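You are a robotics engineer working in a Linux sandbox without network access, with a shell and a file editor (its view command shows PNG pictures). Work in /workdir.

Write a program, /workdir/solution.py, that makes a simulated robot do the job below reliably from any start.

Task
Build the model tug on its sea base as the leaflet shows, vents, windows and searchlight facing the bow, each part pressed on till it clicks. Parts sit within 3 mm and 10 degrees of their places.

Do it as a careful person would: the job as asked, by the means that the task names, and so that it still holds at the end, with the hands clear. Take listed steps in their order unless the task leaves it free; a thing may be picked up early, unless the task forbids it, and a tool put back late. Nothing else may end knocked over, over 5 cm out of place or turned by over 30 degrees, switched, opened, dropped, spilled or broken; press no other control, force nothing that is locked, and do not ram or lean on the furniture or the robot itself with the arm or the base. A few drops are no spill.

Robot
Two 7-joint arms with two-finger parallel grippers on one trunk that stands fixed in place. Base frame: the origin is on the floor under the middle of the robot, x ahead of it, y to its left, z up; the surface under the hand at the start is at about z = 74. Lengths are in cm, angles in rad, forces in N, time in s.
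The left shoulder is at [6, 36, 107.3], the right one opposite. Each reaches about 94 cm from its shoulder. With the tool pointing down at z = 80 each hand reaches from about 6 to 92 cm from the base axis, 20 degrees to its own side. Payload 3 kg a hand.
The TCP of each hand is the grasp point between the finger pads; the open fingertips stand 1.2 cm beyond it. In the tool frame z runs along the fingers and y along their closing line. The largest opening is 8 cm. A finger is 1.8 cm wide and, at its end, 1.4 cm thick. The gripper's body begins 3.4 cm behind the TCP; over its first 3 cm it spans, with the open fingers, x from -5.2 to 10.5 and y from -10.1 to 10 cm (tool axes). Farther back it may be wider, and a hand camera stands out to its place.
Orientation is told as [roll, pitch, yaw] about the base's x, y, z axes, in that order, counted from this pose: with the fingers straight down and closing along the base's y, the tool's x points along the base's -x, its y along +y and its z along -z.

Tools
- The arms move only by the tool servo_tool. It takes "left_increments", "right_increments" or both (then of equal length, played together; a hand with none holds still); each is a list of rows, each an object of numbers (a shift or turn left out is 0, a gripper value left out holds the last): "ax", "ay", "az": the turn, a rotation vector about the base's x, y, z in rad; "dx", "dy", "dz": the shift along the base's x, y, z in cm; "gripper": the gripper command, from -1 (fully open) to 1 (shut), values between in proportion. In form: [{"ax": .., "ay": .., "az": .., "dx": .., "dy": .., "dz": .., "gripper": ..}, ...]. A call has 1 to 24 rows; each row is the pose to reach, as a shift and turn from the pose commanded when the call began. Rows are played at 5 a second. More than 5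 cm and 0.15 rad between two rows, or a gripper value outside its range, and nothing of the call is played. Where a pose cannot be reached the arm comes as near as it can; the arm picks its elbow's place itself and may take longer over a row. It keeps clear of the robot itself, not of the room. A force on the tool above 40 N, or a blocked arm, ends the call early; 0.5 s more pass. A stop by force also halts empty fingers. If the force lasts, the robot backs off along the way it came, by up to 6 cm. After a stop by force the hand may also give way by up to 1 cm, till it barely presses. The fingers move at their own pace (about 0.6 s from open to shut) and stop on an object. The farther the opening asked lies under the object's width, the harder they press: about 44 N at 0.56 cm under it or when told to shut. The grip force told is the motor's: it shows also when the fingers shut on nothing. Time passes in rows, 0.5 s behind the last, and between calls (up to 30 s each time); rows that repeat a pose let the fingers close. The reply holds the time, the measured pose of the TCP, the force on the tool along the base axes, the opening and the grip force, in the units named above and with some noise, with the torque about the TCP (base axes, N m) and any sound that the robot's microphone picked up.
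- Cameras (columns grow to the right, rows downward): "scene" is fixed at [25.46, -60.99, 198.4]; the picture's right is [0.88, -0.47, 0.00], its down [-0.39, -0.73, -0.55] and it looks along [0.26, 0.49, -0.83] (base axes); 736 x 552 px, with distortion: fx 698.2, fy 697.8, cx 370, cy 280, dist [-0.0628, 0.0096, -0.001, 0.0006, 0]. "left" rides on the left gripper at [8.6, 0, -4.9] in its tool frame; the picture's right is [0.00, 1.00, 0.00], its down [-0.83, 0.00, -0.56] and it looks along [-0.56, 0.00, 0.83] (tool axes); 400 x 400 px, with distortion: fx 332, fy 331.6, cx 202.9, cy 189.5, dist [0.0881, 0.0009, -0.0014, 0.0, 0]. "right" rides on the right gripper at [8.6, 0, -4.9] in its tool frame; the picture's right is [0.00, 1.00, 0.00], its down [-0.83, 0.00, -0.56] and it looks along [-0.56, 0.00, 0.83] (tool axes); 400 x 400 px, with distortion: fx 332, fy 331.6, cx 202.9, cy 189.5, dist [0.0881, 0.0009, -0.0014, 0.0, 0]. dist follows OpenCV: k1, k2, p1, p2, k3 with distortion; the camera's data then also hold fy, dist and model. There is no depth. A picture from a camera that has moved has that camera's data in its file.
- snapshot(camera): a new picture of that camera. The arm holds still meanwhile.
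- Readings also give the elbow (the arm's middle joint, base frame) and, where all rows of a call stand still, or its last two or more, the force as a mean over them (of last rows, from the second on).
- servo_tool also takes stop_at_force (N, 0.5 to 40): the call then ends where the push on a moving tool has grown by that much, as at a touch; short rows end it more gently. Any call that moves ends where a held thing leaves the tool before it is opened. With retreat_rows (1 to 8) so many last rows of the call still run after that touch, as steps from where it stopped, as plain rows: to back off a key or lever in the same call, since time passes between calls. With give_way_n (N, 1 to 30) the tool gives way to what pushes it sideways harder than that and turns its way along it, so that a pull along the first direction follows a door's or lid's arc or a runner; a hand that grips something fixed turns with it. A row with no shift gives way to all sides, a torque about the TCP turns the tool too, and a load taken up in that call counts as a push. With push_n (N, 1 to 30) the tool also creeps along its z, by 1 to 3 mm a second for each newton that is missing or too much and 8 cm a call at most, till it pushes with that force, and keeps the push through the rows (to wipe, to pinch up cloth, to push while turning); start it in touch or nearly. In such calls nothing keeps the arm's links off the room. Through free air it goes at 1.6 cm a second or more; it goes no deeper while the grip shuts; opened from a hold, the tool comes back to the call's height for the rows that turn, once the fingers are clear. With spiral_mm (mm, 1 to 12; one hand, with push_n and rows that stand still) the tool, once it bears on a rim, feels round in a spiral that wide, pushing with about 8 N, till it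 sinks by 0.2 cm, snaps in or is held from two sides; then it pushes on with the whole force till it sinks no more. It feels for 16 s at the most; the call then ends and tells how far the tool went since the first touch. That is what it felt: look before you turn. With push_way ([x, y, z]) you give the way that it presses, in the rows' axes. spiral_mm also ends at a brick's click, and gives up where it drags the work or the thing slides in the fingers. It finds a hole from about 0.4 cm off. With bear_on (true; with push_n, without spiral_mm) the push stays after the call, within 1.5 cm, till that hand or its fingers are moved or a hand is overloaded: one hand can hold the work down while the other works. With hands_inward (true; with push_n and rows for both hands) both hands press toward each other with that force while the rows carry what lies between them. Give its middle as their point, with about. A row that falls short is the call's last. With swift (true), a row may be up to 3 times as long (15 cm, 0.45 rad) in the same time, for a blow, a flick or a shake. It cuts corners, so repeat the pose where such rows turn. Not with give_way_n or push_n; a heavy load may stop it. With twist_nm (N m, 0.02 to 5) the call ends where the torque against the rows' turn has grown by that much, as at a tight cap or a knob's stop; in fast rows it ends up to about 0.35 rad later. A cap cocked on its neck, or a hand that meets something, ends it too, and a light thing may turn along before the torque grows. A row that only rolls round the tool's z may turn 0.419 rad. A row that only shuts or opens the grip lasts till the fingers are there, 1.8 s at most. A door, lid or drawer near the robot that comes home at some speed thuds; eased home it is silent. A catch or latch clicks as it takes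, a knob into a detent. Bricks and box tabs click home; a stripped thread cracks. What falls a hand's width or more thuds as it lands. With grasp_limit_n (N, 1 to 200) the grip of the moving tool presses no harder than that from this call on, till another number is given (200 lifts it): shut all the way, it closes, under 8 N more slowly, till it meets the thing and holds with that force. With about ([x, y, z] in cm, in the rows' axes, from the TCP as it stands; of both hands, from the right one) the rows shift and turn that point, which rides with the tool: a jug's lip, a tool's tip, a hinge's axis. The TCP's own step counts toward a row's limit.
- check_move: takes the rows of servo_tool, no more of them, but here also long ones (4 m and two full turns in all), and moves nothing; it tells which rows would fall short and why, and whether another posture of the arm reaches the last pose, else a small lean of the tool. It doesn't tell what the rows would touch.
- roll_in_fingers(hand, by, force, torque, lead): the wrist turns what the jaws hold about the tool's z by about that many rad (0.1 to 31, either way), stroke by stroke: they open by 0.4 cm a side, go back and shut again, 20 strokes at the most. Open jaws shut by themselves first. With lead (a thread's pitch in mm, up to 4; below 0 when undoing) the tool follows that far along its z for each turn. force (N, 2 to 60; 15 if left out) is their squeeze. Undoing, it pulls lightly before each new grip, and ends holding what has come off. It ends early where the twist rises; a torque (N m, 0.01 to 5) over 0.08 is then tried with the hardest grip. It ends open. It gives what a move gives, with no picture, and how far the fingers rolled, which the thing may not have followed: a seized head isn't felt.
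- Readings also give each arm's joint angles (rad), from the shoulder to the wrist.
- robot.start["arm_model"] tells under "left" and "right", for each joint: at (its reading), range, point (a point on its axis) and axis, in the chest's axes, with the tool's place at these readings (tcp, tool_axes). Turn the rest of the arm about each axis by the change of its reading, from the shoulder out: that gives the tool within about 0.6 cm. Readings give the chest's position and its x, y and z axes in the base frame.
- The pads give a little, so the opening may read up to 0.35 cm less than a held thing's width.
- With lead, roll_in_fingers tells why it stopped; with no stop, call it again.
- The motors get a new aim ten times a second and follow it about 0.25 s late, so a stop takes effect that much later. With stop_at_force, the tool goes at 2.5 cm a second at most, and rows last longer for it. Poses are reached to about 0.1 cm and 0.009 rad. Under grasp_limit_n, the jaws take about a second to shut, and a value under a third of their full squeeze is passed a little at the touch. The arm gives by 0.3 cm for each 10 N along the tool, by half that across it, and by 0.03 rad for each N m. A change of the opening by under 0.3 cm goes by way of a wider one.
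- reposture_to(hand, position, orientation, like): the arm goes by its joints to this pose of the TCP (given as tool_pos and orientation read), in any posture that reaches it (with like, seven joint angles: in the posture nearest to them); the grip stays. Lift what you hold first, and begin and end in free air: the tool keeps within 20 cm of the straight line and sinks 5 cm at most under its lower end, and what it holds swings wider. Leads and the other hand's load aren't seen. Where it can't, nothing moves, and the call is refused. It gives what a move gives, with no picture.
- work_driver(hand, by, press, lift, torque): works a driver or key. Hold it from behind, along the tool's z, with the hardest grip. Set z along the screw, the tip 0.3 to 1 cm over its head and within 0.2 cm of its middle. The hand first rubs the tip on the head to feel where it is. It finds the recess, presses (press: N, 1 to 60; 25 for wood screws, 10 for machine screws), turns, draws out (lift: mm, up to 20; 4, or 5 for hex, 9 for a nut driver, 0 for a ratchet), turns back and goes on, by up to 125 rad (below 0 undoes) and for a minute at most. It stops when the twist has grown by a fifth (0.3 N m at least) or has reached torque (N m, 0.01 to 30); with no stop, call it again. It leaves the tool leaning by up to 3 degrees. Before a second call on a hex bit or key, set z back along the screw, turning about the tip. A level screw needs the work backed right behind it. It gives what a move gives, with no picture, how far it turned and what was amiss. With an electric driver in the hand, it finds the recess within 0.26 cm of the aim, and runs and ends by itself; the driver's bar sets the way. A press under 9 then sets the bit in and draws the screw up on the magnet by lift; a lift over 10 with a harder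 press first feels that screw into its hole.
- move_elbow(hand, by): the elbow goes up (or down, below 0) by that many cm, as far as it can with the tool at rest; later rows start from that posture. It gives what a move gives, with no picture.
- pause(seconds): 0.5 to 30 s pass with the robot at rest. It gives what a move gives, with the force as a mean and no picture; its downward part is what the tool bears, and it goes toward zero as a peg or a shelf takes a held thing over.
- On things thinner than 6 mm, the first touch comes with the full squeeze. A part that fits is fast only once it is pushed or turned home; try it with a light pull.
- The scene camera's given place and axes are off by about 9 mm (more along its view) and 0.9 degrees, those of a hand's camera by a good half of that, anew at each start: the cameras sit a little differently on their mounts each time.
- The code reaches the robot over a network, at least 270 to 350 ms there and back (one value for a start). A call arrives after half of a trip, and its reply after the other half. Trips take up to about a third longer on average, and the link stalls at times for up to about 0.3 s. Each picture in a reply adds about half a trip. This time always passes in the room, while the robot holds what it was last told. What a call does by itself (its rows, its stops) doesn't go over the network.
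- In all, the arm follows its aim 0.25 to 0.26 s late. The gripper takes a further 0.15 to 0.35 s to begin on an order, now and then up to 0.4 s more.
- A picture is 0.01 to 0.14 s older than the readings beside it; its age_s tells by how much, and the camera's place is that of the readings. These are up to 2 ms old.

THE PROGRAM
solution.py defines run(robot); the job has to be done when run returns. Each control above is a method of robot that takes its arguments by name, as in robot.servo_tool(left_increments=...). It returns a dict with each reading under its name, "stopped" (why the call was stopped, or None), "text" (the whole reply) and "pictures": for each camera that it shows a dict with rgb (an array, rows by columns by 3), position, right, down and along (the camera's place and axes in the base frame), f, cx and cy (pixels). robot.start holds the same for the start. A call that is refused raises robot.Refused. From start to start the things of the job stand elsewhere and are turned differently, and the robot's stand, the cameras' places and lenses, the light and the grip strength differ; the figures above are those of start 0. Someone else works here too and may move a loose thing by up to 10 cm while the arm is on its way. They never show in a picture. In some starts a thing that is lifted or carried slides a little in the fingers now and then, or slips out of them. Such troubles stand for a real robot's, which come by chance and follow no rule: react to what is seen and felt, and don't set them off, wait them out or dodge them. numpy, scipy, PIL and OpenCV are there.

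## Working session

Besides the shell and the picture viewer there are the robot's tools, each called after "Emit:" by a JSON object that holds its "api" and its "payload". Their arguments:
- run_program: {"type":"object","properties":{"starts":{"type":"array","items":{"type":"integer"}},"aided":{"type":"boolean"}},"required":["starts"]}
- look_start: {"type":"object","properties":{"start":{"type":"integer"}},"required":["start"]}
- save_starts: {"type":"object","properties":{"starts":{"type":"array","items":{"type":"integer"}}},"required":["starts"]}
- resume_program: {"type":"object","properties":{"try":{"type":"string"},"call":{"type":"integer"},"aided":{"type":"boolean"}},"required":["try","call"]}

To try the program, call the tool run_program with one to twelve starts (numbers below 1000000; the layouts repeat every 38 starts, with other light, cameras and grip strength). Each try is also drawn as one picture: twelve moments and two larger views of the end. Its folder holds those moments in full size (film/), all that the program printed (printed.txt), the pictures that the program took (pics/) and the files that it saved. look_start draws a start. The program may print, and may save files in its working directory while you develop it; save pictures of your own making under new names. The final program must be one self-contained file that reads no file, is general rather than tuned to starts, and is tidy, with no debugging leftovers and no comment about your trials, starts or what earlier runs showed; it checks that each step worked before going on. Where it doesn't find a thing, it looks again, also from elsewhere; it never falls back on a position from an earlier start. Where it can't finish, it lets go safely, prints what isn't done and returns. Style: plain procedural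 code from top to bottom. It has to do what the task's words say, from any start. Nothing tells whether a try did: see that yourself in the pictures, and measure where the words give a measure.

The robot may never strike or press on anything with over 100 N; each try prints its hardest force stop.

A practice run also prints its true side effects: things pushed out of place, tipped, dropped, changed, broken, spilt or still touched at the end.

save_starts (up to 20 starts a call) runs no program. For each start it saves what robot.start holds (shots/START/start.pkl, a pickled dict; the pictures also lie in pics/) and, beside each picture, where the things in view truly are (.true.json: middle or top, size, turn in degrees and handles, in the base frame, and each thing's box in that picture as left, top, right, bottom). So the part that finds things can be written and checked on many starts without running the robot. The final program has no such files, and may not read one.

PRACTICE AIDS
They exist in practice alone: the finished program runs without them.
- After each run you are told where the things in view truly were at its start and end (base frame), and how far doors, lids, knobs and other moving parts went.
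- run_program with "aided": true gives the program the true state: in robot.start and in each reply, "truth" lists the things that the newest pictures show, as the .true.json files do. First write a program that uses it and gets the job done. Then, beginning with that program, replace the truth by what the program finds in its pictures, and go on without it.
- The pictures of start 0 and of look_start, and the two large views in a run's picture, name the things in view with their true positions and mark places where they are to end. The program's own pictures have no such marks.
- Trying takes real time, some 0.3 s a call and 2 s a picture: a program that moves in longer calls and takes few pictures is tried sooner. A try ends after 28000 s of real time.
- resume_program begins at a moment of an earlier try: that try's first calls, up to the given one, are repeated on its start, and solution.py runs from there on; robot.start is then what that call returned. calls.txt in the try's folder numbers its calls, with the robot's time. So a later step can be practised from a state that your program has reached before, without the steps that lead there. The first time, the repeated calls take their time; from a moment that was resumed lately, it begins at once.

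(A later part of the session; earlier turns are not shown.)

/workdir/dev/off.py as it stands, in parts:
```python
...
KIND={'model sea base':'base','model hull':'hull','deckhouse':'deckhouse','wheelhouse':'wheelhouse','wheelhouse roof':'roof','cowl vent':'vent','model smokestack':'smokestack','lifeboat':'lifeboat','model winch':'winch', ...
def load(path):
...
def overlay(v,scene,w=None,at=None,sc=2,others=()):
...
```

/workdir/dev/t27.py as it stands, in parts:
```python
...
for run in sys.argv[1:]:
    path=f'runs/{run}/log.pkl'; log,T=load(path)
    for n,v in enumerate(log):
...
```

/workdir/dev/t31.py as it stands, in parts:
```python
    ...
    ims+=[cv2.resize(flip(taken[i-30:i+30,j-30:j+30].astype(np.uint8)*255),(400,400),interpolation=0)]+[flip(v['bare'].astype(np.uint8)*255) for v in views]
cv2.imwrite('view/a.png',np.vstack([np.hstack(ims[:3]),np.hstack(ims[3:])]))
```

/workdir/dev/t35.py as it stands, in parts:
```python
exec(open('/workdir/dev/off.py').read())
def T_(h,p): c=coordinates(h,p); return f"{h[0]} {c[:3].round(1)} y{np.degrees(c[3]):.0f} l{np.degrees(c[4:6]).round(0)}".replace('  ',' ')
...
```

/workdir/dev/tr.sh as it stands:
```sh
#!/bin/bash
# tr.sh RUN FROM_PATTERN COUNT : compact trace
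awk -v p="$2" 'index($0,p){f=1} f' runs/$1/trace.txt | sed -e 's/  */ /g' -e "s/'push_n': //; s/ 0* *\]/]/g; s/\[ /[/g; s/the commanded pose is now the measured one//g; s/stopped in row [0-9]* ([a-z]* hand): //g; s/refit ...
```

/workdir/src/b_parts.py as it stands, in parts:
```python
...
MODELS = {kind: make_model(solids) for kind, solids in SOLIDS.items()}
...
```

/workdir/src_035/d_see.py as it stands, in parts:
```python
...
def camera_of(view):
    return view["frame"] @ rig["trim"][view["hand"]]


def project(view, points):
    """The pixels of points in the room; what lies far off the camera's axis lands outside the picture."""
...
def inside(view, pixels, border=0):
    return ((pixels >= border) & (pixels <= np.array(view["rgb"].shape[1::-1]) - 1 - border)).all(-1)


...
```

```bash
cd /workdir && dev/tr.sh 037_start17 "== deckh" 40 190 | tail -32; echo; dev/tr.sh 037_start18 "== hull" 100 190
```

```text
 90 242 fit_part =========== deckhouse
 94 252 boat True #[33] share 0.8 [52.47 8.18 74.] y19.6 t0.0 | err [0.07 -0.06 0.05] y0.6 tilt 0
 94 252 grasp [76.44 34.69 74.] y-84.5 t0.0 left cost 0.1 w3.55 [76.44 34.69 75.6] y-85 l[-0. 0.]
 97 260 recheck True #34 share 0.59 cert 0.81 [76.5 34.7 74.] y-84.7 t0.0 | err [0. -0. 0.03] y0.3 tilt 0
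101 269 held #35 share 0.64 w3.59 [0.07 0.05 1.66] | err [0.04 0.03 -0.07] y0.2 tilt 0
102 271 press_on to [52.15 9.28 81.06] y20 l[0. 0.]
106 282 DEV SLIP deckhouse [52.03 9.26 83.02] y20 l[-0. -0.] on base [-0.05 1.17 9.02] w 0.85
106 282 move short left [52.15 9.28 83.06] y20 l[0. 0.] at [52.03 9.26 83.02] y20 l[-0. -0.] q [0.34 0.38 0.17 2.28 -0.14 0.49 0.97]
106 282 travel FAILED left [52.15 9.28 83.06] y20 l[0. 0.] at [52.03 9.26 83.02] y20 l[-0. -0.]
106 282 press_on False
108 286 seek deckhouse
128 340 search deckhouse 0.12[63. -14. 76.]t90 0.11[63. -18. 76.]t90 0.11[63. -14. 76.]t90
135 381 search deckhouse 0.38[94. 47. 76.]t90 0.34[94. 46. 76.]t90 0.34[72. -12. 81.]t90
146 417 search deckhouse 0.14[99. 57. 76.]t90 0.14[91. 55. 74.]t0 0.13[99. 57. 76.]t90
156 462 search deckhouse 0.44[66. 43. 77.]t157 0.34[82. 41. 74.]t0 0.33[69. 36. 76.]t90
165 489 search deckhouse 0.23[96. 55. 77.]t145 0.19[95. 55. 77.]t145 0.19[93. 57. 75.]t26
193 561 search deckhouse 0.41[92. 50. 76.]t90 0.41[89. 50. 76.]t90 0.38[89. 50. 76.]t90
204 602 search deckhouse 0.16[92. 55. 74.]t0 0.12[91. 55. 74.]t0 0.12[90. 58. 74.]t0
227 694 search deckhouse 0.56[62. -13. 81.]t89 0.51[62. -10. 81.]t90 0.37[59. 44. 74.]t0
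237 732 search deckhouse 0.45[83. 36. 76.]t89 0.42[85. 39. 76.]t90 0.25[53. 17. 77.]t157
248 764 search deckhouse 0.35[65. 25. 81.]t90 0.28[68. 31. 81.]t90 0.27[61. 22. 81.]t90
260 807 search deckhouse 0.36[65. 32. 81.]t88 0.25[68. 34. 81.]t88 0.24[65. 35. 81.]t90
289 882 search deckhouse 0.23[94. 58. 77.]t157 0.23[63. 57. 76.]t90 0.22[61. 58. 76.]t90
302 933 search deckhouse 0.27[87. 41. 81.]t93 0.26[87. 41. 81.]t93 0.25[88. 41. 81.]t93
315 985 search deckhouse 0.23[86. 42. 81.]t90 0.22[85. 42. 81.]t90 0.18[85. 39. 81.]t90
322 1020 search deckhouse 0.33[63. 32. 81.]t90 0.31[68. 31. 81.]t90 0.30[63. 34. 81.]t90
322 1020 seek None 
322 1020 fit_part False

 67 184 fit_part =========== hull
 70 198 boat False #[] share 0.0 [51.85 12.67 74.] y79.1 t0.0 | err [0.09 -0.05 0.05] y0.1 tilt 0
 77 210 find_boat True 0.58 [51.87 12.7 74.] y79.1 t0.0
 77 210 grasp [77.71 13.43 74.] y-84.0 t0.0 left cost 7.2 w5.50 [77.39 16.42 76.78] y-83 l[-9. -16.]
 80 220 recheck True #31 share 0.57 cert 0.45 [77.71 13.38 74.] y-83.5 t0.0 | err [0.11 -0.02 -0.05] y0.5 tilt 0
 84 230 held #32 share 0.38 w5.68 [-2.34 -0.9 3.1] | err [-0.14 -0.01 -0.05] y0.8 tilt 0
 85 233 put_down hull
 85 233 best_release cost 0.2 lean 19 fall 0.0 lands 0
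 85 233 plan_rest [53.2 40.4 74.] y30.0 t0.0
 87 238 DEV SLIP hull [77.52 16.35 87.67] y-82 l[-9. -16.] on base [8.44 -24.5 13.67] w 0.03
 87 238 move short left [77.53 16.35 89.69] y-82 l[-9. -16.] at [77.52 16.35 87.67] y-82 l[-9. -16.] q [-2.21 -0.93 2.32 1.59 1.07 0.74 -1.77]
 90 246 held #33 share [0.03, 0.02, 0.02] w0.03 [-2.34 -0.9 3.1] | err [-23.47 27.74 1.96] y114.2 tilt 0
 95 261 push_down 2 z75.68 [52.05 39.84] F[-1.1, -0.5, 3.0] open 0
 96 263 > servo l {} [51.63, 40.68, 76.43] F [-0.6, -2.7, 3.5] w 6.02 the force on the tool passed its limit at 48 N (the readings are from after the stop);  ['the force on the tool passed i
100 273 boat True #[34] share 0.89 [51.84 12.68 74.] y79.0 t0.0 | err [0.08 -0.04 0.05] y0.0 tilt 0
100 273 grasp [54.62 41.22 74.] y30.0 t0.0 left cost 1.0 w5.60 [54.62 41.22 76.3] y-150 l[7. 4.]
103 279 recheck False #35 share 0.0 cert 0.45 None 
106 290 grasp False w8.0
106 290 seek hull
113 302 search hull 0.55[78. 14. 74.]t0 0.53[78. 14. 74.]t0 0.48[78. 14. 74.]t0
120 330 search hull 0.52[78. 14. 74.]t0 0.40[78. 15. 74.]t0 0.29[79. 10. 74.]t0
120 330 seek [78.15 13.52 74.] y-84.3 t0.0 | err [0.05 0.02 -0.05] y-0.3 tilt 0
120 330 boat False #[] share 0.0 [51.84 12.68 74.] y79.0 t0.0 | err [0.08 -0.04 0.05] y0.0 tilt 0
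127 375 find_boat True 0.56 [51.87 12.7 74.] y79.1 t0.0
127 375 grasp [78.15 13.52 74.] y-84.3 t0.0 left cost 8.1 w5.50 [77.85 16.51 76.78] y-83 l[-9. -16.]
130 386 recheck True #45 share 0.54 cert 0.46 [78.17 13.42 74.] y-83.9 t0.0 | err [0.07 -0.08 -0.05] y0.1 tilt 0
134 396 held #46 share 0.3 w5.63 [-2.39 -0.89 3.18] | err [-0.12 -0.07 -0.04] y-0.1 tilt 0
135 399 put_down hull
135 399 best_release cost 0.2 lean 19 fall 0.0 lands 0
135 399 plan_rest [53.2 40.4 74.] y30.0 t0.0
136 403 > servo l {} [77.76, 16.55, 89.78] F [0.6, 0.6, 0.0] w 0.02 the held thing left the tool;  ['the held thing left the tool; ']
136 403 move short left [77.84 16.5 89.72] y-83 l[-9. -16.] at [77.76 16.55 89.78] y-83 l[-9. -16.] q [-2.2 -0.91 2.28 1.58 1.07 0.79 -1.78]
139 411 held #47 share [0.03, 0.02, 0.01] w0.02 [-2.39 -0.89 3.18] | err [-25.09 27.42 2.05] y129.3 tilt 0
143 423 push_down 2 z75.66 [52. 39.72] F[-1.1, 0.1, 3.1] open 0
144 424 > servo l {} [51.55, 40.71, 76.35] F [-0.2, -0.4, 0.4] w 5.38 the force on the tool passed its limit at 50 N (the readings are from after the stop);  ['the force on the tool passed i
148 435 boat True #[48] share 0.88 [51.85 12.65 74.] y79.0 t0.0 | err [0.08 -0.07 0.05] y0.0 tilt 0
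148 435 grasp [54.62 41.22 74.] y30.0 t0.0 left cost 1.2 w5.50 [52.02 39.72 76.3] y-150 l[0. 0.]
151 441 recheck False #49 share 0.0 cert 0.46 None 
154 451 grasp False w7.97
154 451 seek hull
161 464 search hull 0.52[80. 14. 74.]t0 0.52[80. 14. 74.]t0 0.51[80. 14. 74.]t0
168 493 search hull 0.49[80. 14. 74.]t0 0.41[80. 13. 74.]t0 0.36[80. 16. 74.]t0
168 493 seek [79.75 13.76 74.] y-98.5 t0.0 | err [0.05 -0.04 -0.05] y0.5 tilt 0
168 493 plan_drag left [79.99 15.38 78.9] y0 l[0. 0.] way [-4. 0. 0.]
173 538 push_down 2 z78.92 [79.92 15.31] F[0.2, 0.3, 0.7] open 0
175 545 seek hull
182 559 search hull 0.52[76. 14. 74.]t0 0.33[76. 12. 74.]t0 0.32[77. 17. 74.]t0
189 604 search hull 0.53[76. 14. 74.]t0 0.47[76. 14. 74.]t0 0.37[76. 12. 74.]t0
189 604 seek [76.11 13.85 74.] y-96.8 t0.0 | err [0.11 0.05 -0.05] y0.2 tilt 0
192 643 boat True #[62] share 0.89 [51.86 12.64 74.] y79.0 t0.0 | err [0.1 -0.08 0.05] y0.0 tilt 0
192 643 grasp [76.11 13.85 74.] y-96.8 t0.0 left cost 3.2 w5.60 [76.11 13.85 76.67] y83 l[-2. -15.]
196 654 recheck True #63 share 0.53 cert 0.49 [76.13 13.85 74.] y-96.8 t0.0 | err [0.13 0.05 -0.05] y0.2 tilt 0
200 664 held #64 share 0.29 w5.71 [-0.02 0.79 2.59] | err [-0.27 0.01 -0.02] y-0.0 tilt 0
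201 668 > servo l {} [76.2, 13.79, 79.66] F [0.1, 0.5, -0.4] w 0.01 the held thing left the tool;  ['the held thing left the tool; ']
201 668 move short left [76.21 13.82 79.71] y83 l[-2. -15.] at [76.2 13.79 79.66] y83 l[-2. -15.] q [0.35 0.85 -0.04 1.61 -0.04 0.43 1.81]
203 672 seek hull
211 689 search hull 0.53[77. 14. 74.]t0 0.45[77. 14. 74.]t0 0.34[77. 12. 74.]t0
218 734 search hull 0.54[77. 14. 74.]t0 0.34[77. 12. 74.]t0 0.34[77. 17. 74.]t0
218 734 seek [76.94 13.71 74.] y-90.2 t0.0 | err [0.04 0.01 -0.05] y-0.2 tilt 0
218 734 boat False #[] share 0.0 [51.86 12.64 74.] y79.0 t0.0 | err [0.1 -0.08 0.05] y0.0 tilt 0
225 779 find_boat True 0.31 [51.85 12.71 74.] y79.1 t0.0
225 779 grasp [76.94 13.71 74.] y-90.2 t0.0 left cost 6.8 w5.50 [76.95 16.71 76.65] y-90 l[-0. -15.]
228 790 recheck True #74 share 0.52 cert 0.5 [76.98 13.61 74.] y-90.5 t0.0 | err [0.08 -0.09 -0.05] y-0.5 tilt 0
232 800 held #75 share 0.41 w5.63 [-2.99 -0.61 2.63] | err [0.03 -0.11 -0.02] y0.4 tilt 0
233 803 put_down hull
233 803 best_release cost 0.1 lean 15 fall 0.0 lands 0
233 803 plan_rest [48.4 -24.4 74.] y-150.0 t0.0
237 814 held #76 share [0.46, 0.45, 0.36] w5.63 [-2.94 -0.58 2.54] | err [0. -0.04 0.13] y0.3 tilt 1
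240 824 push_down 2 z76.69 [49.57 -23.58] F[-0.9, 0.2, -0.9] open 0
245 834 boat True #[77] share 0.9 [51.83 12.64 74.] y79.0 t0.0 | err [0.07 -0.07 0.05] y0.0 tilt 0
245 834 grasp [46.98 -25.22 74.] y-150.0 t0.0 left cost 1.7 w5.60 [46.98 -25.22 76.3] y30 l[0. 0.]
248 842 recheck True #78 share 0.45 cert 0.25 [47.14 -25.11 74.] y-150.6 t0.0 | err [0.04 0.09 -0.05] y0.4 tilt 0
252 850 held #79 share 0.62 w5.53 [0.11 0.06 2.13] | err [-0.12 0.02 0.03] y0.7 tilt 0
253 853 press_on to [50.58 12.79 78.53] y-102 l[-0. 0.]
257 863 held #80 share [0.64, 0.53, 0.29] w5.53 [0.13 0.1 2.18] | err [0.14 0.06 0.01] y0.3 tilt 1
258 863 line_up True share 0.76
261 873 push_down 10 z79.41 [50.47 12.86] F[0.2, 0.6, 9.8] open 0
262 879 > servo l {14, 'spiral_mm': 3} [50.6, 12.9, 78.59] F [1.6, 0.0, -3.6] w 5.53 it sank and bears again, or is held from two sides;  ['the left tool went since the first touch: [0.16, 0
262 879 press_on True
264 883 fit_part True
264 883 fit_part =========== deckhouse
267 887 boat True #[82] share 0.73 [51.8 12.66 74.] y79.0 t0.0 | err [0.04 -0.06 0.05] y-0.0 tilt 0
267 887 grasp [77.19 41.84 74.] y114.2 t0.0 left cost 1.3 w3.55 [78.01 40.02 75.6] y-66 l[0. -0.]
270 894 recheck True #83 share 0.54 cert 0.82 [77.2 41.79 74.] y114.3 t0.0 | err [0. -0.01 0.04] y0.3 tilt 0
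274 903 held #84 share 0.63 w3.57 [2.03 -0.03 1.57] | err [-0.01 -0.07 -0.04] y0.2 tilt 0
275 906 press_on to [50.27 10.89 80.97] y-101 l[-0. -0.]
278 913 DEV SLIP deckhouse [50.32 10.73 84.87] y-101 l[0. 0.] on base [-2.18 1.09 10.87] w 0.0
278 913 move short left [50.27 10.89 84.97] y-101 l[-0. -0.] at [50.32 10.73 84.87] y-101 l[0. 0.] q [-0.55 0.56 1.01 2.31 -0.79 0.68 -0.69]
278 913 travel FAILED left [50.27 10.89 82.97] y-101 l[-0. -0.] at [50.32 10.73 84.87] y-101 l[0. 0.]
278 913 press_on False
280 918 seek deckhouse
301 977 search deckhouse 0.39[51. 13. 82.]t157 0.32[51. 13. 79.]t5 0.19[51. 13. 82.]t157
308 1022 search deckhouse 0.67[74. 31. 81.]t88 0.53[92. -10. 77.]t157 0.30[77. 33. 81.]t88
315 1058 search deckhouse 0.70[93. -10. 77.]t158 0.54[94. 36. 74.]t0 0.44[92. -9. 77.]t158
326 1098 search deckhouse 0.46[86. 37. 81.]t90 0.42[89. 40. 76.]t90 0.36[86. 37. 76.]t90
339 1131 search deckhouse 0.16[81. 54. 74.]t4 0.16[81. 54. 74.]t4 0.15[82. 49. 74.]t0
346 1151 search deckhouse 0.64[89. -13. 77.]t157 0.38[79. -6. 81.]t90 0.23[72. -6. 81.]t90
374 1210 search deckhouse 0.35[71. 52. 74.]t6 0.34[60. 51. 74.]t10 0.29[60. 51. 74.]t10
383 1253 search deckhouse 0.30[57. 60. 81.]t90 0.29[58. 60. 81.]t90 0.26[58. 58. 81.]t90
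389 1287 search deckhouse 0.13[58. 57. 81.]t90 0.12[59. 58. 74.]t0 0.12[57. 58. 81.]t90
```

```bash
cd /workdir && dev/tr.sh 037_start19 "== smoke" 200 170 | grep -v "search\|push_down\|move short\|best_rel\|plan_rest" | sed '/== wheel/q'; echo; dev/tr.sh 037_start16 "== buoy" 40 190 | grep -v "move short"
```

```text
273 808 fit_part =========== smokestack
273 808 grasp [81.14 -23.86 74.] y-66.8 t0.0 right cost 1.6 w2.25 [81.14 -23.86 79.1] y23 l[0. 0.]
278 843 recheck True #76 share 0.94 cert 0.53 [81.17 -23.88 74.] y-66.8 t0.0 | err [0.17 0.02 0.02] y23.2 tilt 0
282 850 held #77 share 0.97 w2.18 [-0.05 -0.03 5.07] | err [0.17 -0.04 -0.01] y22.8 tilt 0
286 863 > servo r {} [59.96, -11.99, 101.88] F [0.3, 0.3, -1.3] w 3.17 ['heard: thud']
287 864 DEV SLIP smokestack [59.97 -12. 101.97] y-0 l[85. -0.] on base [-0.04 19.59 27.97] w 0.0
290 872 seek smokestack
304 905 seek [60.28 -35.61 75.23] y179.0 t91.1 | err [0.11 -0. -0.03] y-1.0 tilt 91
304 905 grasp [60.28 -35.61 75.23] y179.0 t91.1 right cost 1.4 w2.23 [60.33 -31.04 75.7] y89 l[-38. 0.]
307 917 recheck True #84 share 0.83 cert 0.39 [60.29 -35.59 75.23] y179.2 t91.1 | err [0.11 0.03 -0.03] y-0.8 tilt 91
311 927 put_down smokestack
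319 979 seek smokestack
333 1014 seek [59.86 -10.04 74.] y112.1 t0.0 | err [0.06 -0.04 0.02] y34.1 tilt 0
333 1014 grasp [59.86 -10.04 74.] y112.1 t0.0 right cost 1.8 w2.25 [59.86 -10.04 79.1] y22 l[0. 0.]
336 1045 recheck True #91 share 0.95 cert 0.6 [59.88 -10.03 74.] y112.1 t0.0 | err [0.08 -0.03 0.02] y34.1 tilt 0
340 1053 held #92 share 0.99 w2.16 [-0.05 -0.01 5.17] | err [0.13 0.08 0.02] y34.5 tilt 0
344 1064 > servo r {} [60.04, -11.96, 101.99] F [0.0, -0.3, -0.1] w 0.0 the held thing left the tool;  ['heard: thud', 'the held thing left the tool; ']
347 1073 seek smokestack
361 1109 seek [59.52 -4.2 75.23] y-55.6 t91.1 | err [0.02 -0.07 -0.03] y17.4 tilt 91
361 1109 grasp [59.52 -4.2 75.23] y-55.6 t91.1 right cost 7.8 w2.23 [55.84 -6.76 75.66] y35 l[14. -20.]
364 1124 recheck True #99 share 0.87 cert 0.49 [59.53 -4.21 75.23] y-55.6 t91.1 | err [0.04 -0.07 -0.03] y17.4 tilt 91
368 1134 put_down smokestack
376 1185 seek smokestack
390 1220 seek [61.31 -10.51 74.] y-56.1 t0.0 | err [0.11 -0.01 0.02] y-28.1 tilt 0
390 1220 grasp [61.31 -10.51 74.] y-56.1 t0.0 right cost 1.8 w2.25 [61.31 -10.51 79.1] y34 l[0. -0.]
393 1253 recheck True #106 share 0.96 cert 0.6 [61.31 -10.49 74.] y-56.1 t0.0 | err [0.11 0.01 0.02] y-28.1 tilt 0
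397 1261 held #107 share 0.97 w2.14 [-0.11 -0. 5.13] | err [0.21 0.04 -0.02] y-28.4 tilt 0
403 1278 socket_yaw #108 28.9
405 1287 press_on to [55.92 6.04 86.73] y-20 l[-0. -0.]
406 1290 > servo r {} [55.87, 5.96, 102.12] F [0.2, -0.4, -0.1] w 0.01 the held thing left the tool;  ['heard: thud', 'the held thing left the tool; ']
406 1290 travel FAILED right [55.92 6.04 88.73] y-20 l[-0. -0.] at [55.87 5.96 102.12] y-20 l[-0. 0.]
406 1290 press_on False
411 1304 seek smokestack
425 1340 seek [56.05 -3.66 75.23] y-88.7 t91.1 | err [0.04 -0.04 -0.03] y-0.7 tilt 91
425 1340 plan_drag right [53.08 -3.74 77.48] y60 l[0. 0.] way [-6.06 -3.5 0.]
432 1373 seek smokestack
446 1410 seek [52.03 -4.85 75.23] y-87.9 t91.1 | err [0.02 -0.07 0.07] y0.1 tilt 91
446 1410 plan_drag left [49.06 -4.97 77.48] y-60 l[0. 0.] way [-3.5 -6.06 0.]
456 1458 seek smokestack
472 1504 seek [49.72 -6.77 75.23] y-86.1 t91.1 | err [0.02 -0.09 0.07] y-4.1 tilt 91
472 1504 grasp [49.72 -6.77 75.23] y-86.1 t91.1 right cost 1.7 w2.23 [45.16 -7.11 75.7] y184 l[3. -38.]
475 1522 recheck True #127 share 0.85 cert 0.41 [49.69 -6.73 75.23] y-85.8 t91.1 | err [-0.01 -0.06 0.07] y-3.8 tilt 91
479 1533 put_down smokestack
488 1587 seek smokestack
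502 1621 seek [62.75 -10.13 74.] y39.8 t0.0 | err [0.05 -0.03 0.02] y33.8 tilt 0
502 1621 grasp [62.75 -10.13 74.] y39.8 t0.0 right cost 1.8 w2.25 [62.75 -10.13 79.1] y130 l[0. -0.]
505 1654 recheck True #134 share 0.94 cert 0.55 [62.72 -10.11 74.] y39.8 t0.0 | err [0.02 -0.01 0.02] y33.8 tilt 0
509 1663 held #135 share 0.91 w2.17 [-0.17 -0.04 5.13] | err [0.02 0.11 -0.] y33.9 tilt 0
515 1682 socket_yaw #136 -34.2
517 1692 press_on to [55.88 5.9 86.73] y43 l[0. 0.]
520 1697 held #137 share [0.89, 0.89, 0.41] w2.17 [-0.19 -0.04 5.12] | err [0.19 0.08 0.02] y-0.6 tilt 1
520 1697 boat True #[137] share 0.63 [56.92 7.3 74.] y-170.5 t0.0 | err [0.13 -0.06 0.05] y0.5 tilt 0
524 1710 > servo r {3} [56.03, 6.05, 86.77] F [-1.3, -0.3, 4.0] w 2.17 ['heard: snap']
524 1710 press_on True
526 1714 fit_part True
526 1714 fit_part =========== wheelhouse

621 1937 fit_part =========== buoy
621 1937 grasp [68.27 33.85 74.] y-115.8 t0.0 left cost 3.1 w2.30 [68.27 33.85 75.65] y-161 l[-7. 21.]
625 1959 recheck True #149 share 0.96 cert 0.47 [68.26 33.85 74.] y-115.8 t0.0 | err [0.06 -0.05 -0.01] y26.2 tilt 0
629 1967 held #150 share 0.6 w2.21 [0.37 -0.02 1.43] | err [-0.05 -0.11 0.02] y26.2 tilt 0
636 1989 socket_yaw #151 -25.9
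638 1998 put_down buoy
638 1998 best_release cost 0.3 lean 20 fall 0.1 lands 0
638 1998 plan_rest [48.4 -12.4 74.] y-90.0 t0.0
639 2009 > servo l {} [48.49, -12.24, 101.87] F [0.2, -0.5, -0.8] w 0.0 ['heard: thud']
640 2010 > servo l {} [48.47, -12.26, 101.9] F [-0.7, 0.3, -0.3] w 0.0 the held thing left the tool;  ['the held thing left the tool; ']
640 2010 travel FAILED left [48.42 -12.22 77.59] y-90 l[-20. -0.] at [48.47 -12.26 101.9] y-90 l[-20. -0.]
643 2016 seek buoy
651 2034 search buoy 0.11[46. -8. 74.]t0 0.10[45. -9. 75.]t106 0.10[45. -9. 75.]t106
658 2054 search buoy 0.07[46. -8. 74.]t4 0.05[44. -8. 75.]t106 0.05[45. -9. 78.]t176
689 2114 search buoy 0.37[46. -9. 75.]t106 0.11[46. -8. 74.]t0 0.11[46. -8. 74.]t0
696 2140 search buoy 0.08[45. -9. 75.]t106 0.07[46. -8. 74.]t0 0.04[45. -9. 78.]t176
713 2190 search buoy 0.14[46. -9. 74.]t0 0.14[46. -9. 74.]t0 0.14[46. -7. 75.]t106
722 2225 search buoy 0.08[45. -9. 75.]t106 0.08[45. -9. 75.]t106 0.08[45. -9. 75.]t106
753 2293 search buoy 0.08[45. -9. 76.]t110 0.08[45. -8. 76.]t110 0.07[45. -8. 76.]t109
753 2293 seek None 
753 2293 fit_part False
```

```bash
cd /workdir && F="search\|move short\|plan_rest\|boat True\|seek [a-z]"; dev/tr.sh 037_start5 "== vent" 400 150 | grep -v "$F" | head -95
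```

```text
139 386 fit_part =========== vent
139 386 grasp [74.91 -24.88 74.] y-22.2 t0.0 right cost 1.5 w1.12 [74.91 -24.88 76.05] y-67 l[-0. -0.]
145 404 recheck True #47 share 0.6 cert 0.83 [74.84 -24.89 74.] y-31.3 t0.0 | err [0.04 0.01 0.02] y0.7 tilt 0
149 413 held #48 share 0.24 w1.22 [0.07 -0.02 2.11] | err [-0.04 0.06 -0.09] y1.4 tilt 5
150 415 press_on to [53.05 5.58 83.71] y-40 l[-0. -0.]
153 423 > servo r {} [53.05, 5.43, 85.89] F [0.3, -0.2, 0.5] w 2.22 ['heard: thud']
154 424 DEV SLIP vent [53.05 5.43 85.9] y-40 l[0. -0.] on base [-2.15 2.07 11.9] w 0.0
154 424 travel FAILED right [53.05 5.58 85.71] y-40 l[-0. -0.] at [53.05 5.43 85.9] y-40 l[0. -0.]
154 424 press_on False
181 522 seek [57.47 -1.19 77.08] y-141.7 t90.0 | err [-0. 0.06 -0.02] y8.3 tilt 91
181 522 plan_drag right [56.41 0.61 78.94] y90 l[0. 0.] way [-0. -7. 0.]
188 570 push_down 2 z79.20 [56.42 0.58] F[-0.2, 0.2, 1.1] open 0
207 640 seek [59.31 -1.22 77.08] y-129.9 t90.0 | err [0.02 -0.01 -0.02] y-171.9 tilt 90
207 640 plan_drag right [57.89 0.33 78.94] y90 l[0. 0.] way [-0. -7. 0.]
214 692 push_down 2 z79.06 [57.78 0.36] F[0.9, 0.2, 3.1] open 0
215 694 > servo r {2, 'stop_at_force': 6} [57.78, 0.04, 79.07] F [0.4, -0.2, 1.0] w 0.01 the force on the tool changed by as much as was asked; the co
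240 788 seek [59.13 -1.28 77.09] y42.6 t90.7 | err [0.04 0.04 -0.03] y0.6 tilt 90
240 788 plan_drag right [57.71 0.26 79.19] y90 l[0. 0.] way [-0. -7. 0.]
249 847 push_down 2 z79.03 [57.71 0.18] F[0.3, 0.4, -0.5] open 0
250 849 > servo r {2, 'stop_at_force': 6} [57.75, -1.81, 78.94] F [0.0, -0.1, 0.1] w 0.01 the force on the tool changed by as much as was asked; the c
285 975 seek [59.34 -2.19 77.08] y-128.2 t90.0 | err [0.01 0.09 -0.02] y-171.2 tilt 90
285 975 grasp [59.34 -2.19 77.08] y-128.2 t90.0 right cost 19.7 w1.44 [57.37 -0.16 78.1] y-46 l[27. 26.]
289 1008 recheck True #85 share 0.28 cert 0.33 [59.35 -2.2 77.08] y-128.1 t90.0 | err [0.01 0.08 -0.02] y-171.1 tilt 90
291 1015 > servo r {'stop_at_force': 6} [57.75, -0.63, 78.55] F [0.8, -2.7, -0.9] w 3.01 the force on the tool changed by as much as was asked; the co
295 1026 grasp False w7.99
295 1026 grasp [59.35 -2.2 77.08] y-128.1 t90.0 right cost 19.8 w1.44 [57.38 -0.17 78.1] y134 l[27. 26.]
298 1036 recheck False #86 share 0.45 cert 0.2 [55.73 1.16 77.08] y54.6 t90.0 | err [-0.87 0.75 -0.02] y11.6 tilt 90
298 1036 grasp False w3.0
298 1036 grasp [55.73 1.16 77.08] y54.6 t90.0 right cost 3.1 w1.46 [58.24 -1.19 78.06] y-43 l[34. 37.]
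303 1050 recheck False #87 share 0.13 cert 0.33 [59.11 -2.03 77.08] y-130.9 t90.0 | err [-0.16 0.3 -0.02] y-173.9 tilt 90
303 1050 grasp False w3.0
303 1050 plan_drag right [57.72 -0.46 78.94] y90 l[0. 0.] way [-0. -7. 0.]
309 1072 push_down 2 z79.13 [57.75 -0.36] F[-0.6, -0.1, 2.1] open 0
310 1075 > servo r {2, 'stop_at_force': 6} [57.72, -3.44, 78.87] F [-0.5, 0.1, -0.1] w 0.01 the force on the tool changed by as much as was asked; the
337 1172 seek [59.57 -3.55 77.08] y-132.3 t90.7 | err [0.03 0.01 0.06] y-0.3 tilt 88
337 1172 grasp [59.57 -3.55 77.08] y-132.3 t90.7 right cost 12.2 w1.65 [57.4 -1.85 78.06] y-41 l[33. 38.]
341 1203 recheck True #97 share 0.23 cert 0.51 [59.57 -3.56 77.08] y-133.0 t90.7 | err [0.04 0.03 0.06] y-1.0 tilt 88
345 1216 put_down vent
345 1216 best_release cost 10.1 lean 45 fall 0.0 lands 91
351 1233 push_down 2 z75.59 [52.63 -21.38] F[-0.4, -0.2, 2.7] open 0
367 1281 seek [54.42 -23.85 74.68] y-152.0 t90.7 | err [-0. 0.02 -0.04] y-0.0 tilt 91
367 1281 grasp [54.42 -23.85 74.68] y-152.0 t90.7 right cost 2.1 w1.65 [52.62 -20.92 75.66] y119 l[-44. -24.]
370 1306 recheck True #104 share 0.16 cert 0.61 [54.41 -23.84 74.68] y-152.1 t90.7 | err [-0.02 0.04 -0.04] y-0.1 tilt 91
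374 1316 put_down vent
374 1316 best_release cost 0.6 lean 30 fall 0.0 lands 0
380 1334 push_down 2 z77.85 [52.64 -15.45] F[-0.7, -0.9, 2.9] open 0
396 1383 seek [53.02 -15.05 74.] y-152.8 t0.0 | err [0.02 0.05 0.02] y0.2 tilt 0
396 1383 grasp [53.02 -15.05 74.] y-152.8 t0.0 right cost 0.8 w1.12 [53.02 -15.05 76.05] y-48 l[0. 0.]
399 1410 recheck True #111 share 0.68 cert 0.75 [53. -15.06 74.] y-153.0 t0.0 | err [-0. 0.04 0.02] y0.0 tilt 0
403 1420 held #112 share 0.46 w1.22 [-0.12 0.2 2.01] | err [0.08 -0.01 -0.06] y-0.2 tilt 3
404 1422 press_on to [53.22 5.56 83.61] y110 l[0. 0.]
409 1433 held #113 share [0.71, 0.42, 0.43] w1.22 [-0.13 0.21 1.99] | err [-0.11 0.09 -0.] y0.2 tilt 3
412 1443 push_down 3 z84.28 [53.19 5.62] F[-0.3, 0.7, 3.2] open 0
416 1452 push_down 3 z84.31 [53.28 5.52] F[0.3, -0.1, 2.3] open 0
420 1461 push_down 3 z84.30 [53.1 5.75] F[0.0, -0.8, 2.3] open 0
424 1470 push_down 3 z84.31 [53.39 5.61] F[-0.1, 0.4, 2.5] open 0
427 1477 > servo r {3} [52.91, 5.5, 83.61] F [-1.5, -1.1, -0.1] w 1.22 ['heard: snap']
427 1477 push_down 3 z83.61 [52.91 5.5] F[-1.5, -1.1, -0.1] open -1
427 1477 press_on True
429 1481 fit_part True
429 1481 fit_part =========== vent
429 1481 grasp [66.32 -9.95 74.] y-74.4 t0.0 right cost 1.6 w1.12 [66.32 -9.95 76.05] y31 l[6. -9.]
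433 1494 recheck True #114 share 0.64 cert 0.74 [66.3 -9.93 74.] y-70.7 t0.0 | err [-0. 0.07 0.02] y-1.7 tilt 0
437 1504 held #115 share 0.6 w1.23 [0.26 0.14 2.02] | err [0.14 0.22 -0.07] y-2.9 tilt 2
439 1508 DEV SLIP vent [66.2 -9.9 79.04] y34 l[7. -9.] on base [9.57 -14.42 5.04] w 0.0
455 1567 seek [64.6 -12.21 74.68] y49.6 t90.0 | err [-0.02 0.06 -0.02] y-172.4 tilt 91
455 1567 plan_drag right [65.87 -14.01 76.76] y60 l[-20. 11.] way [4. 0. 0.]
460 1612 push_down 2 z76.77 [65.98 -13.99] F[-0.5, -0.4, 3.6] open 0
476 1672 seek [64.7 -12.37 74.68] y49.8 t90.0 | err [-0.01 0.11 -0.02] y-172.2 tilt 90
476 1672 plan_drag right [65.97 -14.16 76.76] y60 l[-20. 11.] way [4. 0. 0.]
481 1716 push_down 2 z76.74 [65.92 -14.13] F[-0.9, 0.3, 2.6] open 0
482 1717 > servo r {2, 'stop_at_force': 6} [66.09, -14.11, 76.76] F [-0.2, -0.5, 0.0] w 0.0 the force on the tool changed by as much as was asked; the
497 1769 seek [64.77 -12.36 74.68] y49.6 t90.0 | err [-0.05 0.12 -0.02] y-172.4 tilt 90
497 1769 plan_drag right [66.04 -14.15 76.76] y60 l[-20. 11.] way [4. 0. 0.]
502 1812 push_down 2 z76.74 [66.07 -14.16] F[-0.1, 0.4, 3.2] open 0
503 1814 > servo r {2, 'stop_at_force': 6} [66.84, -14.16, 76.72] F [1.2, -0.4, -0.5] w 0.02 the force on the tool changed by as much as was asked; th
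518 1868 seek [64.89 -12.5 74.68] y48.5 t90.0 | err [-0.06 0.05 -0.02] y-172.5 tilt 91
518 1868 plan_drag right [66.12 -14.32 76.76] y60 l[-20. 11.] way [6.06 -3.5 0.]
523 1910 push_down 2 z76.73 [66.11 -14.28] F[-1.0, 0.3, 3.3] open 0
524 1912 > servo r {2, 'stop_at_force': 6} [66.7, -14.55, 76.75] F [-0.3, -0.3, 0.6] w 0.02 the force on the tool changed by as much as was asked; the
539 1963 seek [65.14 -12.64 74.69] y-138.6 t90.7 | err [0. 0.11 -0.03] y0.4 tilt 90
539 1963 plan_drag right [66.4 -14.45 77.] y60 l[-20. 11.] way [6.06 -3.5 0.]
544 2007 push_down 2 z76.71 [66.46 -14.53] F[-1.6, -0.3, 2.7] open 0
545 2009 > servo r {2, 'stop_at_force': 6} [66.69, -14.61, 76.75] F [-0.1, -0.4, -0.5] w 0.03 the force on the tool changed by as much as was asked; t
560 2061 seek [65.24 -12.7 74.68] y48.4 t90.0 | err [-0.01 0.05 -0.02] y-172.6 tilt 90
560 2061 plan_drag right [66.37 -14.42 76.76] y30 l[-11. 20.] way [6.06 -3.5 0.]
565 2106 push_down 2 z76.94 [66.33 -14.46] F[-0.5, -0.7, 3.1] open 0
581 2161 seek [65.25 -12.71 74.68] y48.3 t90.0 | err [-0.01 0.04 -0.02] y-172.7 tilt 90
581 2161 plan_drag right [66.38 -14.44 76.76] y30 l[-11. 20.] way [6.06 -3.5 0.]
586 2206 push_down 2 z76.96 [66.32 -14.44] F[-0.2, -0.1, 0.2] open 0
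602 2261 seek [65.27 -12.74 74.68] y48.6 t90.0 | err [0.03 0.11 -0.02] y-172.4 tilt 90
602 2261 plan_drag right [66.41 -14.46 76.76] y30 l[-11. 20.] way [6.06 -3.5 0.]
607 2305 push_down 2 z76.94 [66.45 -14.55] F[0.4, -0.7, 0.2] open 0
623 2361 seek [65.35 -12.78 74.68] y48.1 t90.0 | err [-0.01 0.06 -0.02] y-172.9 tilt 90
623 2361 plan_drag right [66.48 -14.51 76.76] y30 l[-11. 20.] way [2. -3.46 0.]
```

```bash
cd /workdir && F="search\|move short\|plan_rest\|boat True\|seek [a-z]\|push_down\|recheck True\|travel FAILED\|press_on\|put_down\|heard"; for s in 1 16; do dev/tr.sh 037_start$s "== vent" 400 130 | grep -v "$F" | sed '/fit_part True/q' | cut -d' ' -f3-; done;  dev/tr.sh 037_start15 "DEV SLIP vent" 400 130 | grep -v "$F" | sed '/fit_part True/q' | cut -d' ' -f3-; dev/tr.sh 037_start15 "== mast" 400 130 | grep -v "$F" | sed '/fit_part True/q' | cut -d' ' -f3-
```

```text
fit_part =========== vent
grasp [71.92 -41.66 74.] y95.4 t0.0 right cost 1.7 w1.12 [71.92 -41.66 76.05] y-70 l[-10. -4.]
held #39 share 0.58 w1.15 [0.17 -0.03 2.19] | err [0.02 -0.27 -0.09] y-4.0 tilt 1
DEV SLIP vent [54.52 -14.23 87.71] y81 l[8. 2.] on base [2.72 5.17 13.71] w 0.0
seek [61.94 -20.97 74.68] y-99.5 t90.0 | err [0.01 -0.1 -0.02] y-96.5 tilt 91
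plan_drag right [59.93 -20.35 76.54] y120 l[0. 0.] way [7. 0. 0.]
> servo r {2, 'stop_at_force': 6} [63.93, -20.28, 76.55] F [-1.0, 1.0, 0.4] w 0.01 the force on the tool changed by as muc
seek [65.71 -21.01 74.68] y-99.3 t90.0 | err [-0.02 -0.05 -0.02] y-96.3 tilt 91
grasp [65.71 -21.01 74.68] y-99.3 t90.0 right cost 15.2 w1.44 [63.01 -20.18 75.7] y-17 l[11. 36.]
best_release cost 9.8 lean 35 fall 0.0 lands 90
seek [51.27 20.84 74.68] y101.4 t90.0 | err [0.08 -0.03 -0.02] y-78.6 tilt 90
grasp [51.27 20.84 74.68] y101.4 t90.0 left cost 2.1 w1.46 [54.71 21.07 75.66] y4 l[-3. 50.]
best_release cost 0.6 lean 30 fall 0.0 lands 0
seek [55.32 13.86 74.] y29.2 t0.0 | err [0.02 -0.14 0.02] y-0.8 tilt 0
grasp [55.32 13.86 74.] y29.2 t0.0 left cost 0.8 w1.12 [55.32 13.86 76.05] y-46 l[-0. -0.]
held #70 share 0.6 w1.19 [-0.08 0.05 2.03] | err [0.18 -0.02 -0.11] y-3.3 tilt 2
held #71 share [0.27, 0.45, 0.42] w1.19 [-0.08 0.05 2.03] | err [-0.03 -0.14 -0.08] y-3.4 tilt 3
fit_part True
fit_part =========== vent
grasp [66.19 -18.89 74.] y157.3 t0.0 right cost 1.2 w1.12 [66.19 -18.89 76.05] y22 l[0. 0.]
held #56 share 0.33 w1.24 [-0.06 -0.01 2.18] | err [-0.1 0.06 -0.19] y-2.3 tilt 4
DEV SLIP vent [66.09 -18.8 87.84] y19 l[0. -0.] on base [26.39 1.27 13.84] w 0.0
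held #57 share [0.14, 0.18, 0.17] w0.0 [-0.06 -0.01 2.18] | err [-10.75 32.09 10.87] y4.1 tilt 91
seek [77.02 -22.57 74.69] y-89.4 t90.7 | err [0.01 -0.1 -0.03] y-0.4 tilt 91
grasp [77.02 -22.57 74.69] y-89.4 t90.7 right cost 18.4 w1.54 [73.92 -22.72 75.4] y181 l[-0. -0.]
best_release cost 9.5 lean 0 fall 0.0 lands 91
seek [49.63 -7.18 74.68] y-142.2 t90.0 | err [0.07 -0.12 -0.02] y8.8 tilt 91
grasp [49.63 -7.18 74.68] y-142.2 t90.0 right cost 2.2 w1.46 [47.9 -4.2 75.66] y120 l[-43. -25.]
best_release cost 0.6 lean 30 fall 0.0 lands 0
seek [71.33 -15.75 74.69] y69.8 t90.7 | err [-0.06 -0.17 -0.03] y-0.2 tilt 91
grasp [71.33 -15.75 74.69] y69.8 t90.7 right cost 9.7 w1.54 [68.46 -14.56 75.4] y159 l[0. 0.]
best_release cost 9.5 lean 0 fall 0.0 lands 91
seek [49.44 -7.26 74.69] y30.1 t90.7 | err [-0.02 -0.1 -0.03] y0.1 tilt 91
grasp [49.44 -7.26 74.69] y30.1 t90.7 right cost 2.3 w1.54 [47.81 -4.22 75.66] y120 l[-43. -25.]
best_release cost 0.6 lean 30 fall 0.0 lands 0
seek [70.45 -17.53 74.] y42.7 t0.0 | err [0.05 -0.13 0.02] y2.7 tilt 0
grasp [70.45 -17.53 74.] y42.7 t0.0 right cost 0.8 w1.12 [70.45 -17.53 76.05] y148 l[0. -0.]
held #111 share 0.68 w1.26 [-0.26 -0.2 2.13] | err [0.05 0.11 -0.09] y-0.8 tilt 3
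held #112 share [0.6, 0.27, 0.3] w1.19 [-0.26 -0.2 1.88] | err [0.11 -0.14 0.18] y-1.5 tilt 4
fit_part True
DEV SLIP vent [79.36 -18.88 83.23] y-2 l[-0. -11.] on base [30.1 19.45 9.23] w 0.0
held #51 share [0.0, 0.0, 0.04] w0.0 [0.25 -0. 2.08] | err [-16.27 -22.05 -5.61] y94.0 tilt 0
grasp [48.42 -7.6 74.] y-0.0 t0.0 right cost 0.9 w1.12 [48.42 -7.6 76.05] y75 l[0. 0.]
recheck False #52 share 0.0 cert 0.65 None 
grasp False w7.98
seek [81.5 -20.99 74.68] y178.4 t90.7 | err [-0.08 0.02 -0.04] y0.4 tilt 91
plan_drag right [81.53 -18.9 76.82] y30 l[0. 0.] way [-6.06 -3.5 0.]
seek [81.12 -21.28 74.68] y-172.7 t90.0 | err [-0.07 0.03 -0.02] y8.3 tilt 90
plan_drag right [81.13 -19.18 76.54] y30 l[0. 0.] way [-6.06 -3.5 0.]
seek [81.99 -21.75 74.68] y87.7 t90.4 | err [-0.1 -0.03 -0.03] y-2.3 tilt 91
plan_drag right [82. -19.65 76.55] y30 l[0. 0.] way [-0. -7. 0.]
seek [82.01 -27.54 74.68] y87.7 t90.4 | err [-0.09 -0.03 -0.03] y-1.3 tilt 91
grasp [82.01 -27.54 74.68] y87.7 t90.4 right cost 10.4 w1.47 [82.02 -24.44 75.4] y90 l[-0. 0.]
best_release cost 9.5 lean 0 fall 0.0 lands 90
seek [50.46 -7.52 74.68] y178.9 t90.4 | err [-0.06 0.04 -0.03] y-2.1 tilt 91
grasp [50.46 -7.52 74.68] y178.9 t90.4 right cost 2.3 w1.48 [47.01 -7.58 75.66] y181 l[1. -50.]
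best_release cost 0.6 lean 30 fall 0.0 lands 0
seek [47.95 -7.54 74.] y-178.5 t0.0 | err [-0.05 0.06 0.02] y-0.5 tilt 0
grasp [47.95 -7.54 74.] y-178.5 t0.0 left cost 1.0 w1.12 [47.95 -7.54 76.05] y-103 l[0. 0.]
held #92 share 0.71 w1.19 [-0.15 -0.01 2.09] | err [-0.09 -0.15 -0.06] y1.5 tilt 3
held #93 share [0.5, 0.46, 0.4] w1.18 [-0.15 -0.01 2.16] | err [0.02 -0.04 -0.13] y2.0 tilt 3
fit_part True
fit_part =========== mast
grasp [86.33 -19.46 74.] y122.6 t0.0 right cost 2.5 w0.50 [86.33 -19.46 81.4] y33 l[6. -9.]
recheck False #151 share 0.1 cert 0.59 None 
grasp False w8.01
seek [87. -20.46 74.83] y-55.2 t93.2 | err [-0.03 -0.04 -0.05] y-0.2 tilt 93
plan_drag right [88.84 -22.63 76.88] y30 l[11. -20.] way [-2. 3.46 0.]
seek [85.07 -17.09 74.83] y-55.2 t93.2 | err [-0.07 0.04 -0.05] y-0.2 tilt 93
plan_drag right [86.9 -19.26 76.88] y30 l[11. -20.] way [-7. 0. 0.]
seek [78.68 -17.44 74.83] y-54.6 t93.2 | err [-0.02 0.01 -0.05] y-0.6 tilt 93
grasp [78.68 -17.44 74.83] y-54.6 t93.2 right cost 18.9 w0.63 [81.34 -21.19 75.4] y-55 l[-0. 0.]
best_release cost 9.8 lean 0 fall 0.0 lands 93
seek [50.28 -14.78 74.83] y-0.0 t93.2 | err [0.02 0.02 -0.05] y-0.0 tilt 93
grasp [50.28 -14.78 74.83] y-0.0 t93.2 right cost 2.0 w0.61 [55.21 -14.78 75.66] y-0 l[0. 50.]
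best_release cost 0.5 lean 40 fall 0.0 lands 0
seek [52.96 -14.82 74.07] y179.7 t0.3 | err [-0.03 -0.04 0.12] y-0.3 tilt 0
grasp [52.96 -14.82 74.07] y179.7 t0.3 right cost 2.0 w0.50 [52.98 -14.85 81.47] y90 l[0. 0.]
held #185 share 0.85 w0.46 [0.09 -0.03 7.49] | err [-0.02 0.03 -0.02] y0.6 tilt 0
held #186 share [0.67, 0.67, 0.68] w0.46 [0.11 -0.03 7.55] | err [-0.13 0.04 -0.04] y1.4 tilt 0
fit_part True
```

```bash
cd /workdir && cat dev/sheet.py; cat > dev/t36.py <<'E'
# t36 run first last name : crops round a named true thing in the views of a call range
exec(open('/workdir/dev/off.py').read())
ims=[]
for a in sys.argv[1:]:
    run,c0,c1,kind,most=a.split(':')
    log,T=load(f'runs/{run}/log.pkl'); k=0
    for n,v in enumerate(log):
        if int(c0)<=v['call']<=int(c1) and k<int(most):
            ts=[t for t in v['truth'] or [] if KIND.get(t['name'])==kind]
            if not ts: continue
            t=max(ts,key=lambda t:t['tilt']); c=np.array(t['centre'],float); px=project(v,c)
            if not inside(v,px): continue
            d=np.linalg.norm(camera_of(v)[:3,3]-c); w=int(min(199,332*(MODELS[kind]['radius']+2)/d))
            im=cv2.resize(overlay(v,[],w,c),(240,240)); cv2.putText(im,f"{run[9:]} #{n} {d:.0f}",(2,12),0,0.45,(255,0,255),1); ims.append(im); k+=1
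    print(run,t)
while len(ims)%6: ims.append(ims[0]*0)
cv2.imwrite('view/a.png',np.vstack([np.hstack(ims[i:i+6]) for i in range(0,len(ims),6)])[...,::-1])
E
OPENBLAS_NUM_THREADS=1 python3 dev/t36.py 037_start16:644:700:buoy:6 037_start2:673:780:buoy:3 037_start2:194:260:vent:6 037_start17:108:130:deckhouse:3 037_start18:280:310:deckhouse:3 037_start8:204:230:deckhouse:3
```

```text
import sys,pickle,numpy as np,cv2
def sheet(ims,cols,out,scale=1,labels=None):
    ims=[cv2.resize(i,None,fx=scale,fy=scale,interpolation=cv2.INTER_CUBIC) if scale!=1 else i.copy() for i in ims]
    if labels:
        for i,l in zip(ims,labels): cv2.putText(i,str(l),(4,16),0,0.5,(255,255,0),1)
    while len(ims)%cols: ims.append(np.zeros_like(ims[0]))
    im=np.vstack([np.hstack(ims[k:k+cols]) for k in range(0,len(ims),cols)])
    cv2.imwrite(out,np.ascontiguousarray(im[:,:,::-1]))
if __name__=='__main__':
    L=pickle.load(open(sys.argv[1],'rb'))
    idx=eval(sys.argv[2]); 
    sheet([np.ascontiguousarray(L[i]['pic']['rgb'][::-1,::-1]) for i in idx],int(sys.argv[3]),sys.argv[5] if len(sys.argv)>5 else 'view/s.png',float(sys.argv[4]),[f"{i} {L[i]['tag']}" for i in idx])
037_start16 {'name': 'model buoy', 'centre': [45.3, -7.5, 74.9], 'size': [2.3, 2.3, 3.8], 'yaw': 174.0, 'tilt': 106, 'foot_top_z': [72.9, 76.9]}
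037_start2 {'name': 'model buoy', 'centre': [38.3, 28.6, 74.9], 'size': [2.3, 2.3, 3.8], 'yaw': 93.0, 'tilt': 106, 'foot_top_z': [73.0, 76.8]}
037_start2 {'name': 'cowl vent', 'centre': [62.0, -1.7, 82.2], 'size': [1.4, 1.5, 3.8], 'yaw': -80.0, 'tilt': 94, 'foot_top_z': [81.1, 83.3]}
037_start17 {'name': 'deckhouse', 'centre': [52.1, 9.3, 81.1], 'size': [13.8, 3.6, 3.1], 'yaw': 19.0, 'tilt': 0, 'foot_top_z': [79.6, 82.7]}
037_start18 {'name': 'deckhouse', 'centre': [50.9, 13.0, 81.5], 'size': [13.8, 3.6, 3.1], 'yaw': 82.0, 'tilt': 5, 'foot_top_z': [79.4, 83.6]}
037_start8 {'name': 'deckhouse', 'centre': [68.8, 5.8, 81.1], 'size': [13.8, 3.6, 3.1], 'yaw': -90.0, 'tilt': 0, 'foot_top_z': [79.6, 82.7]}
```

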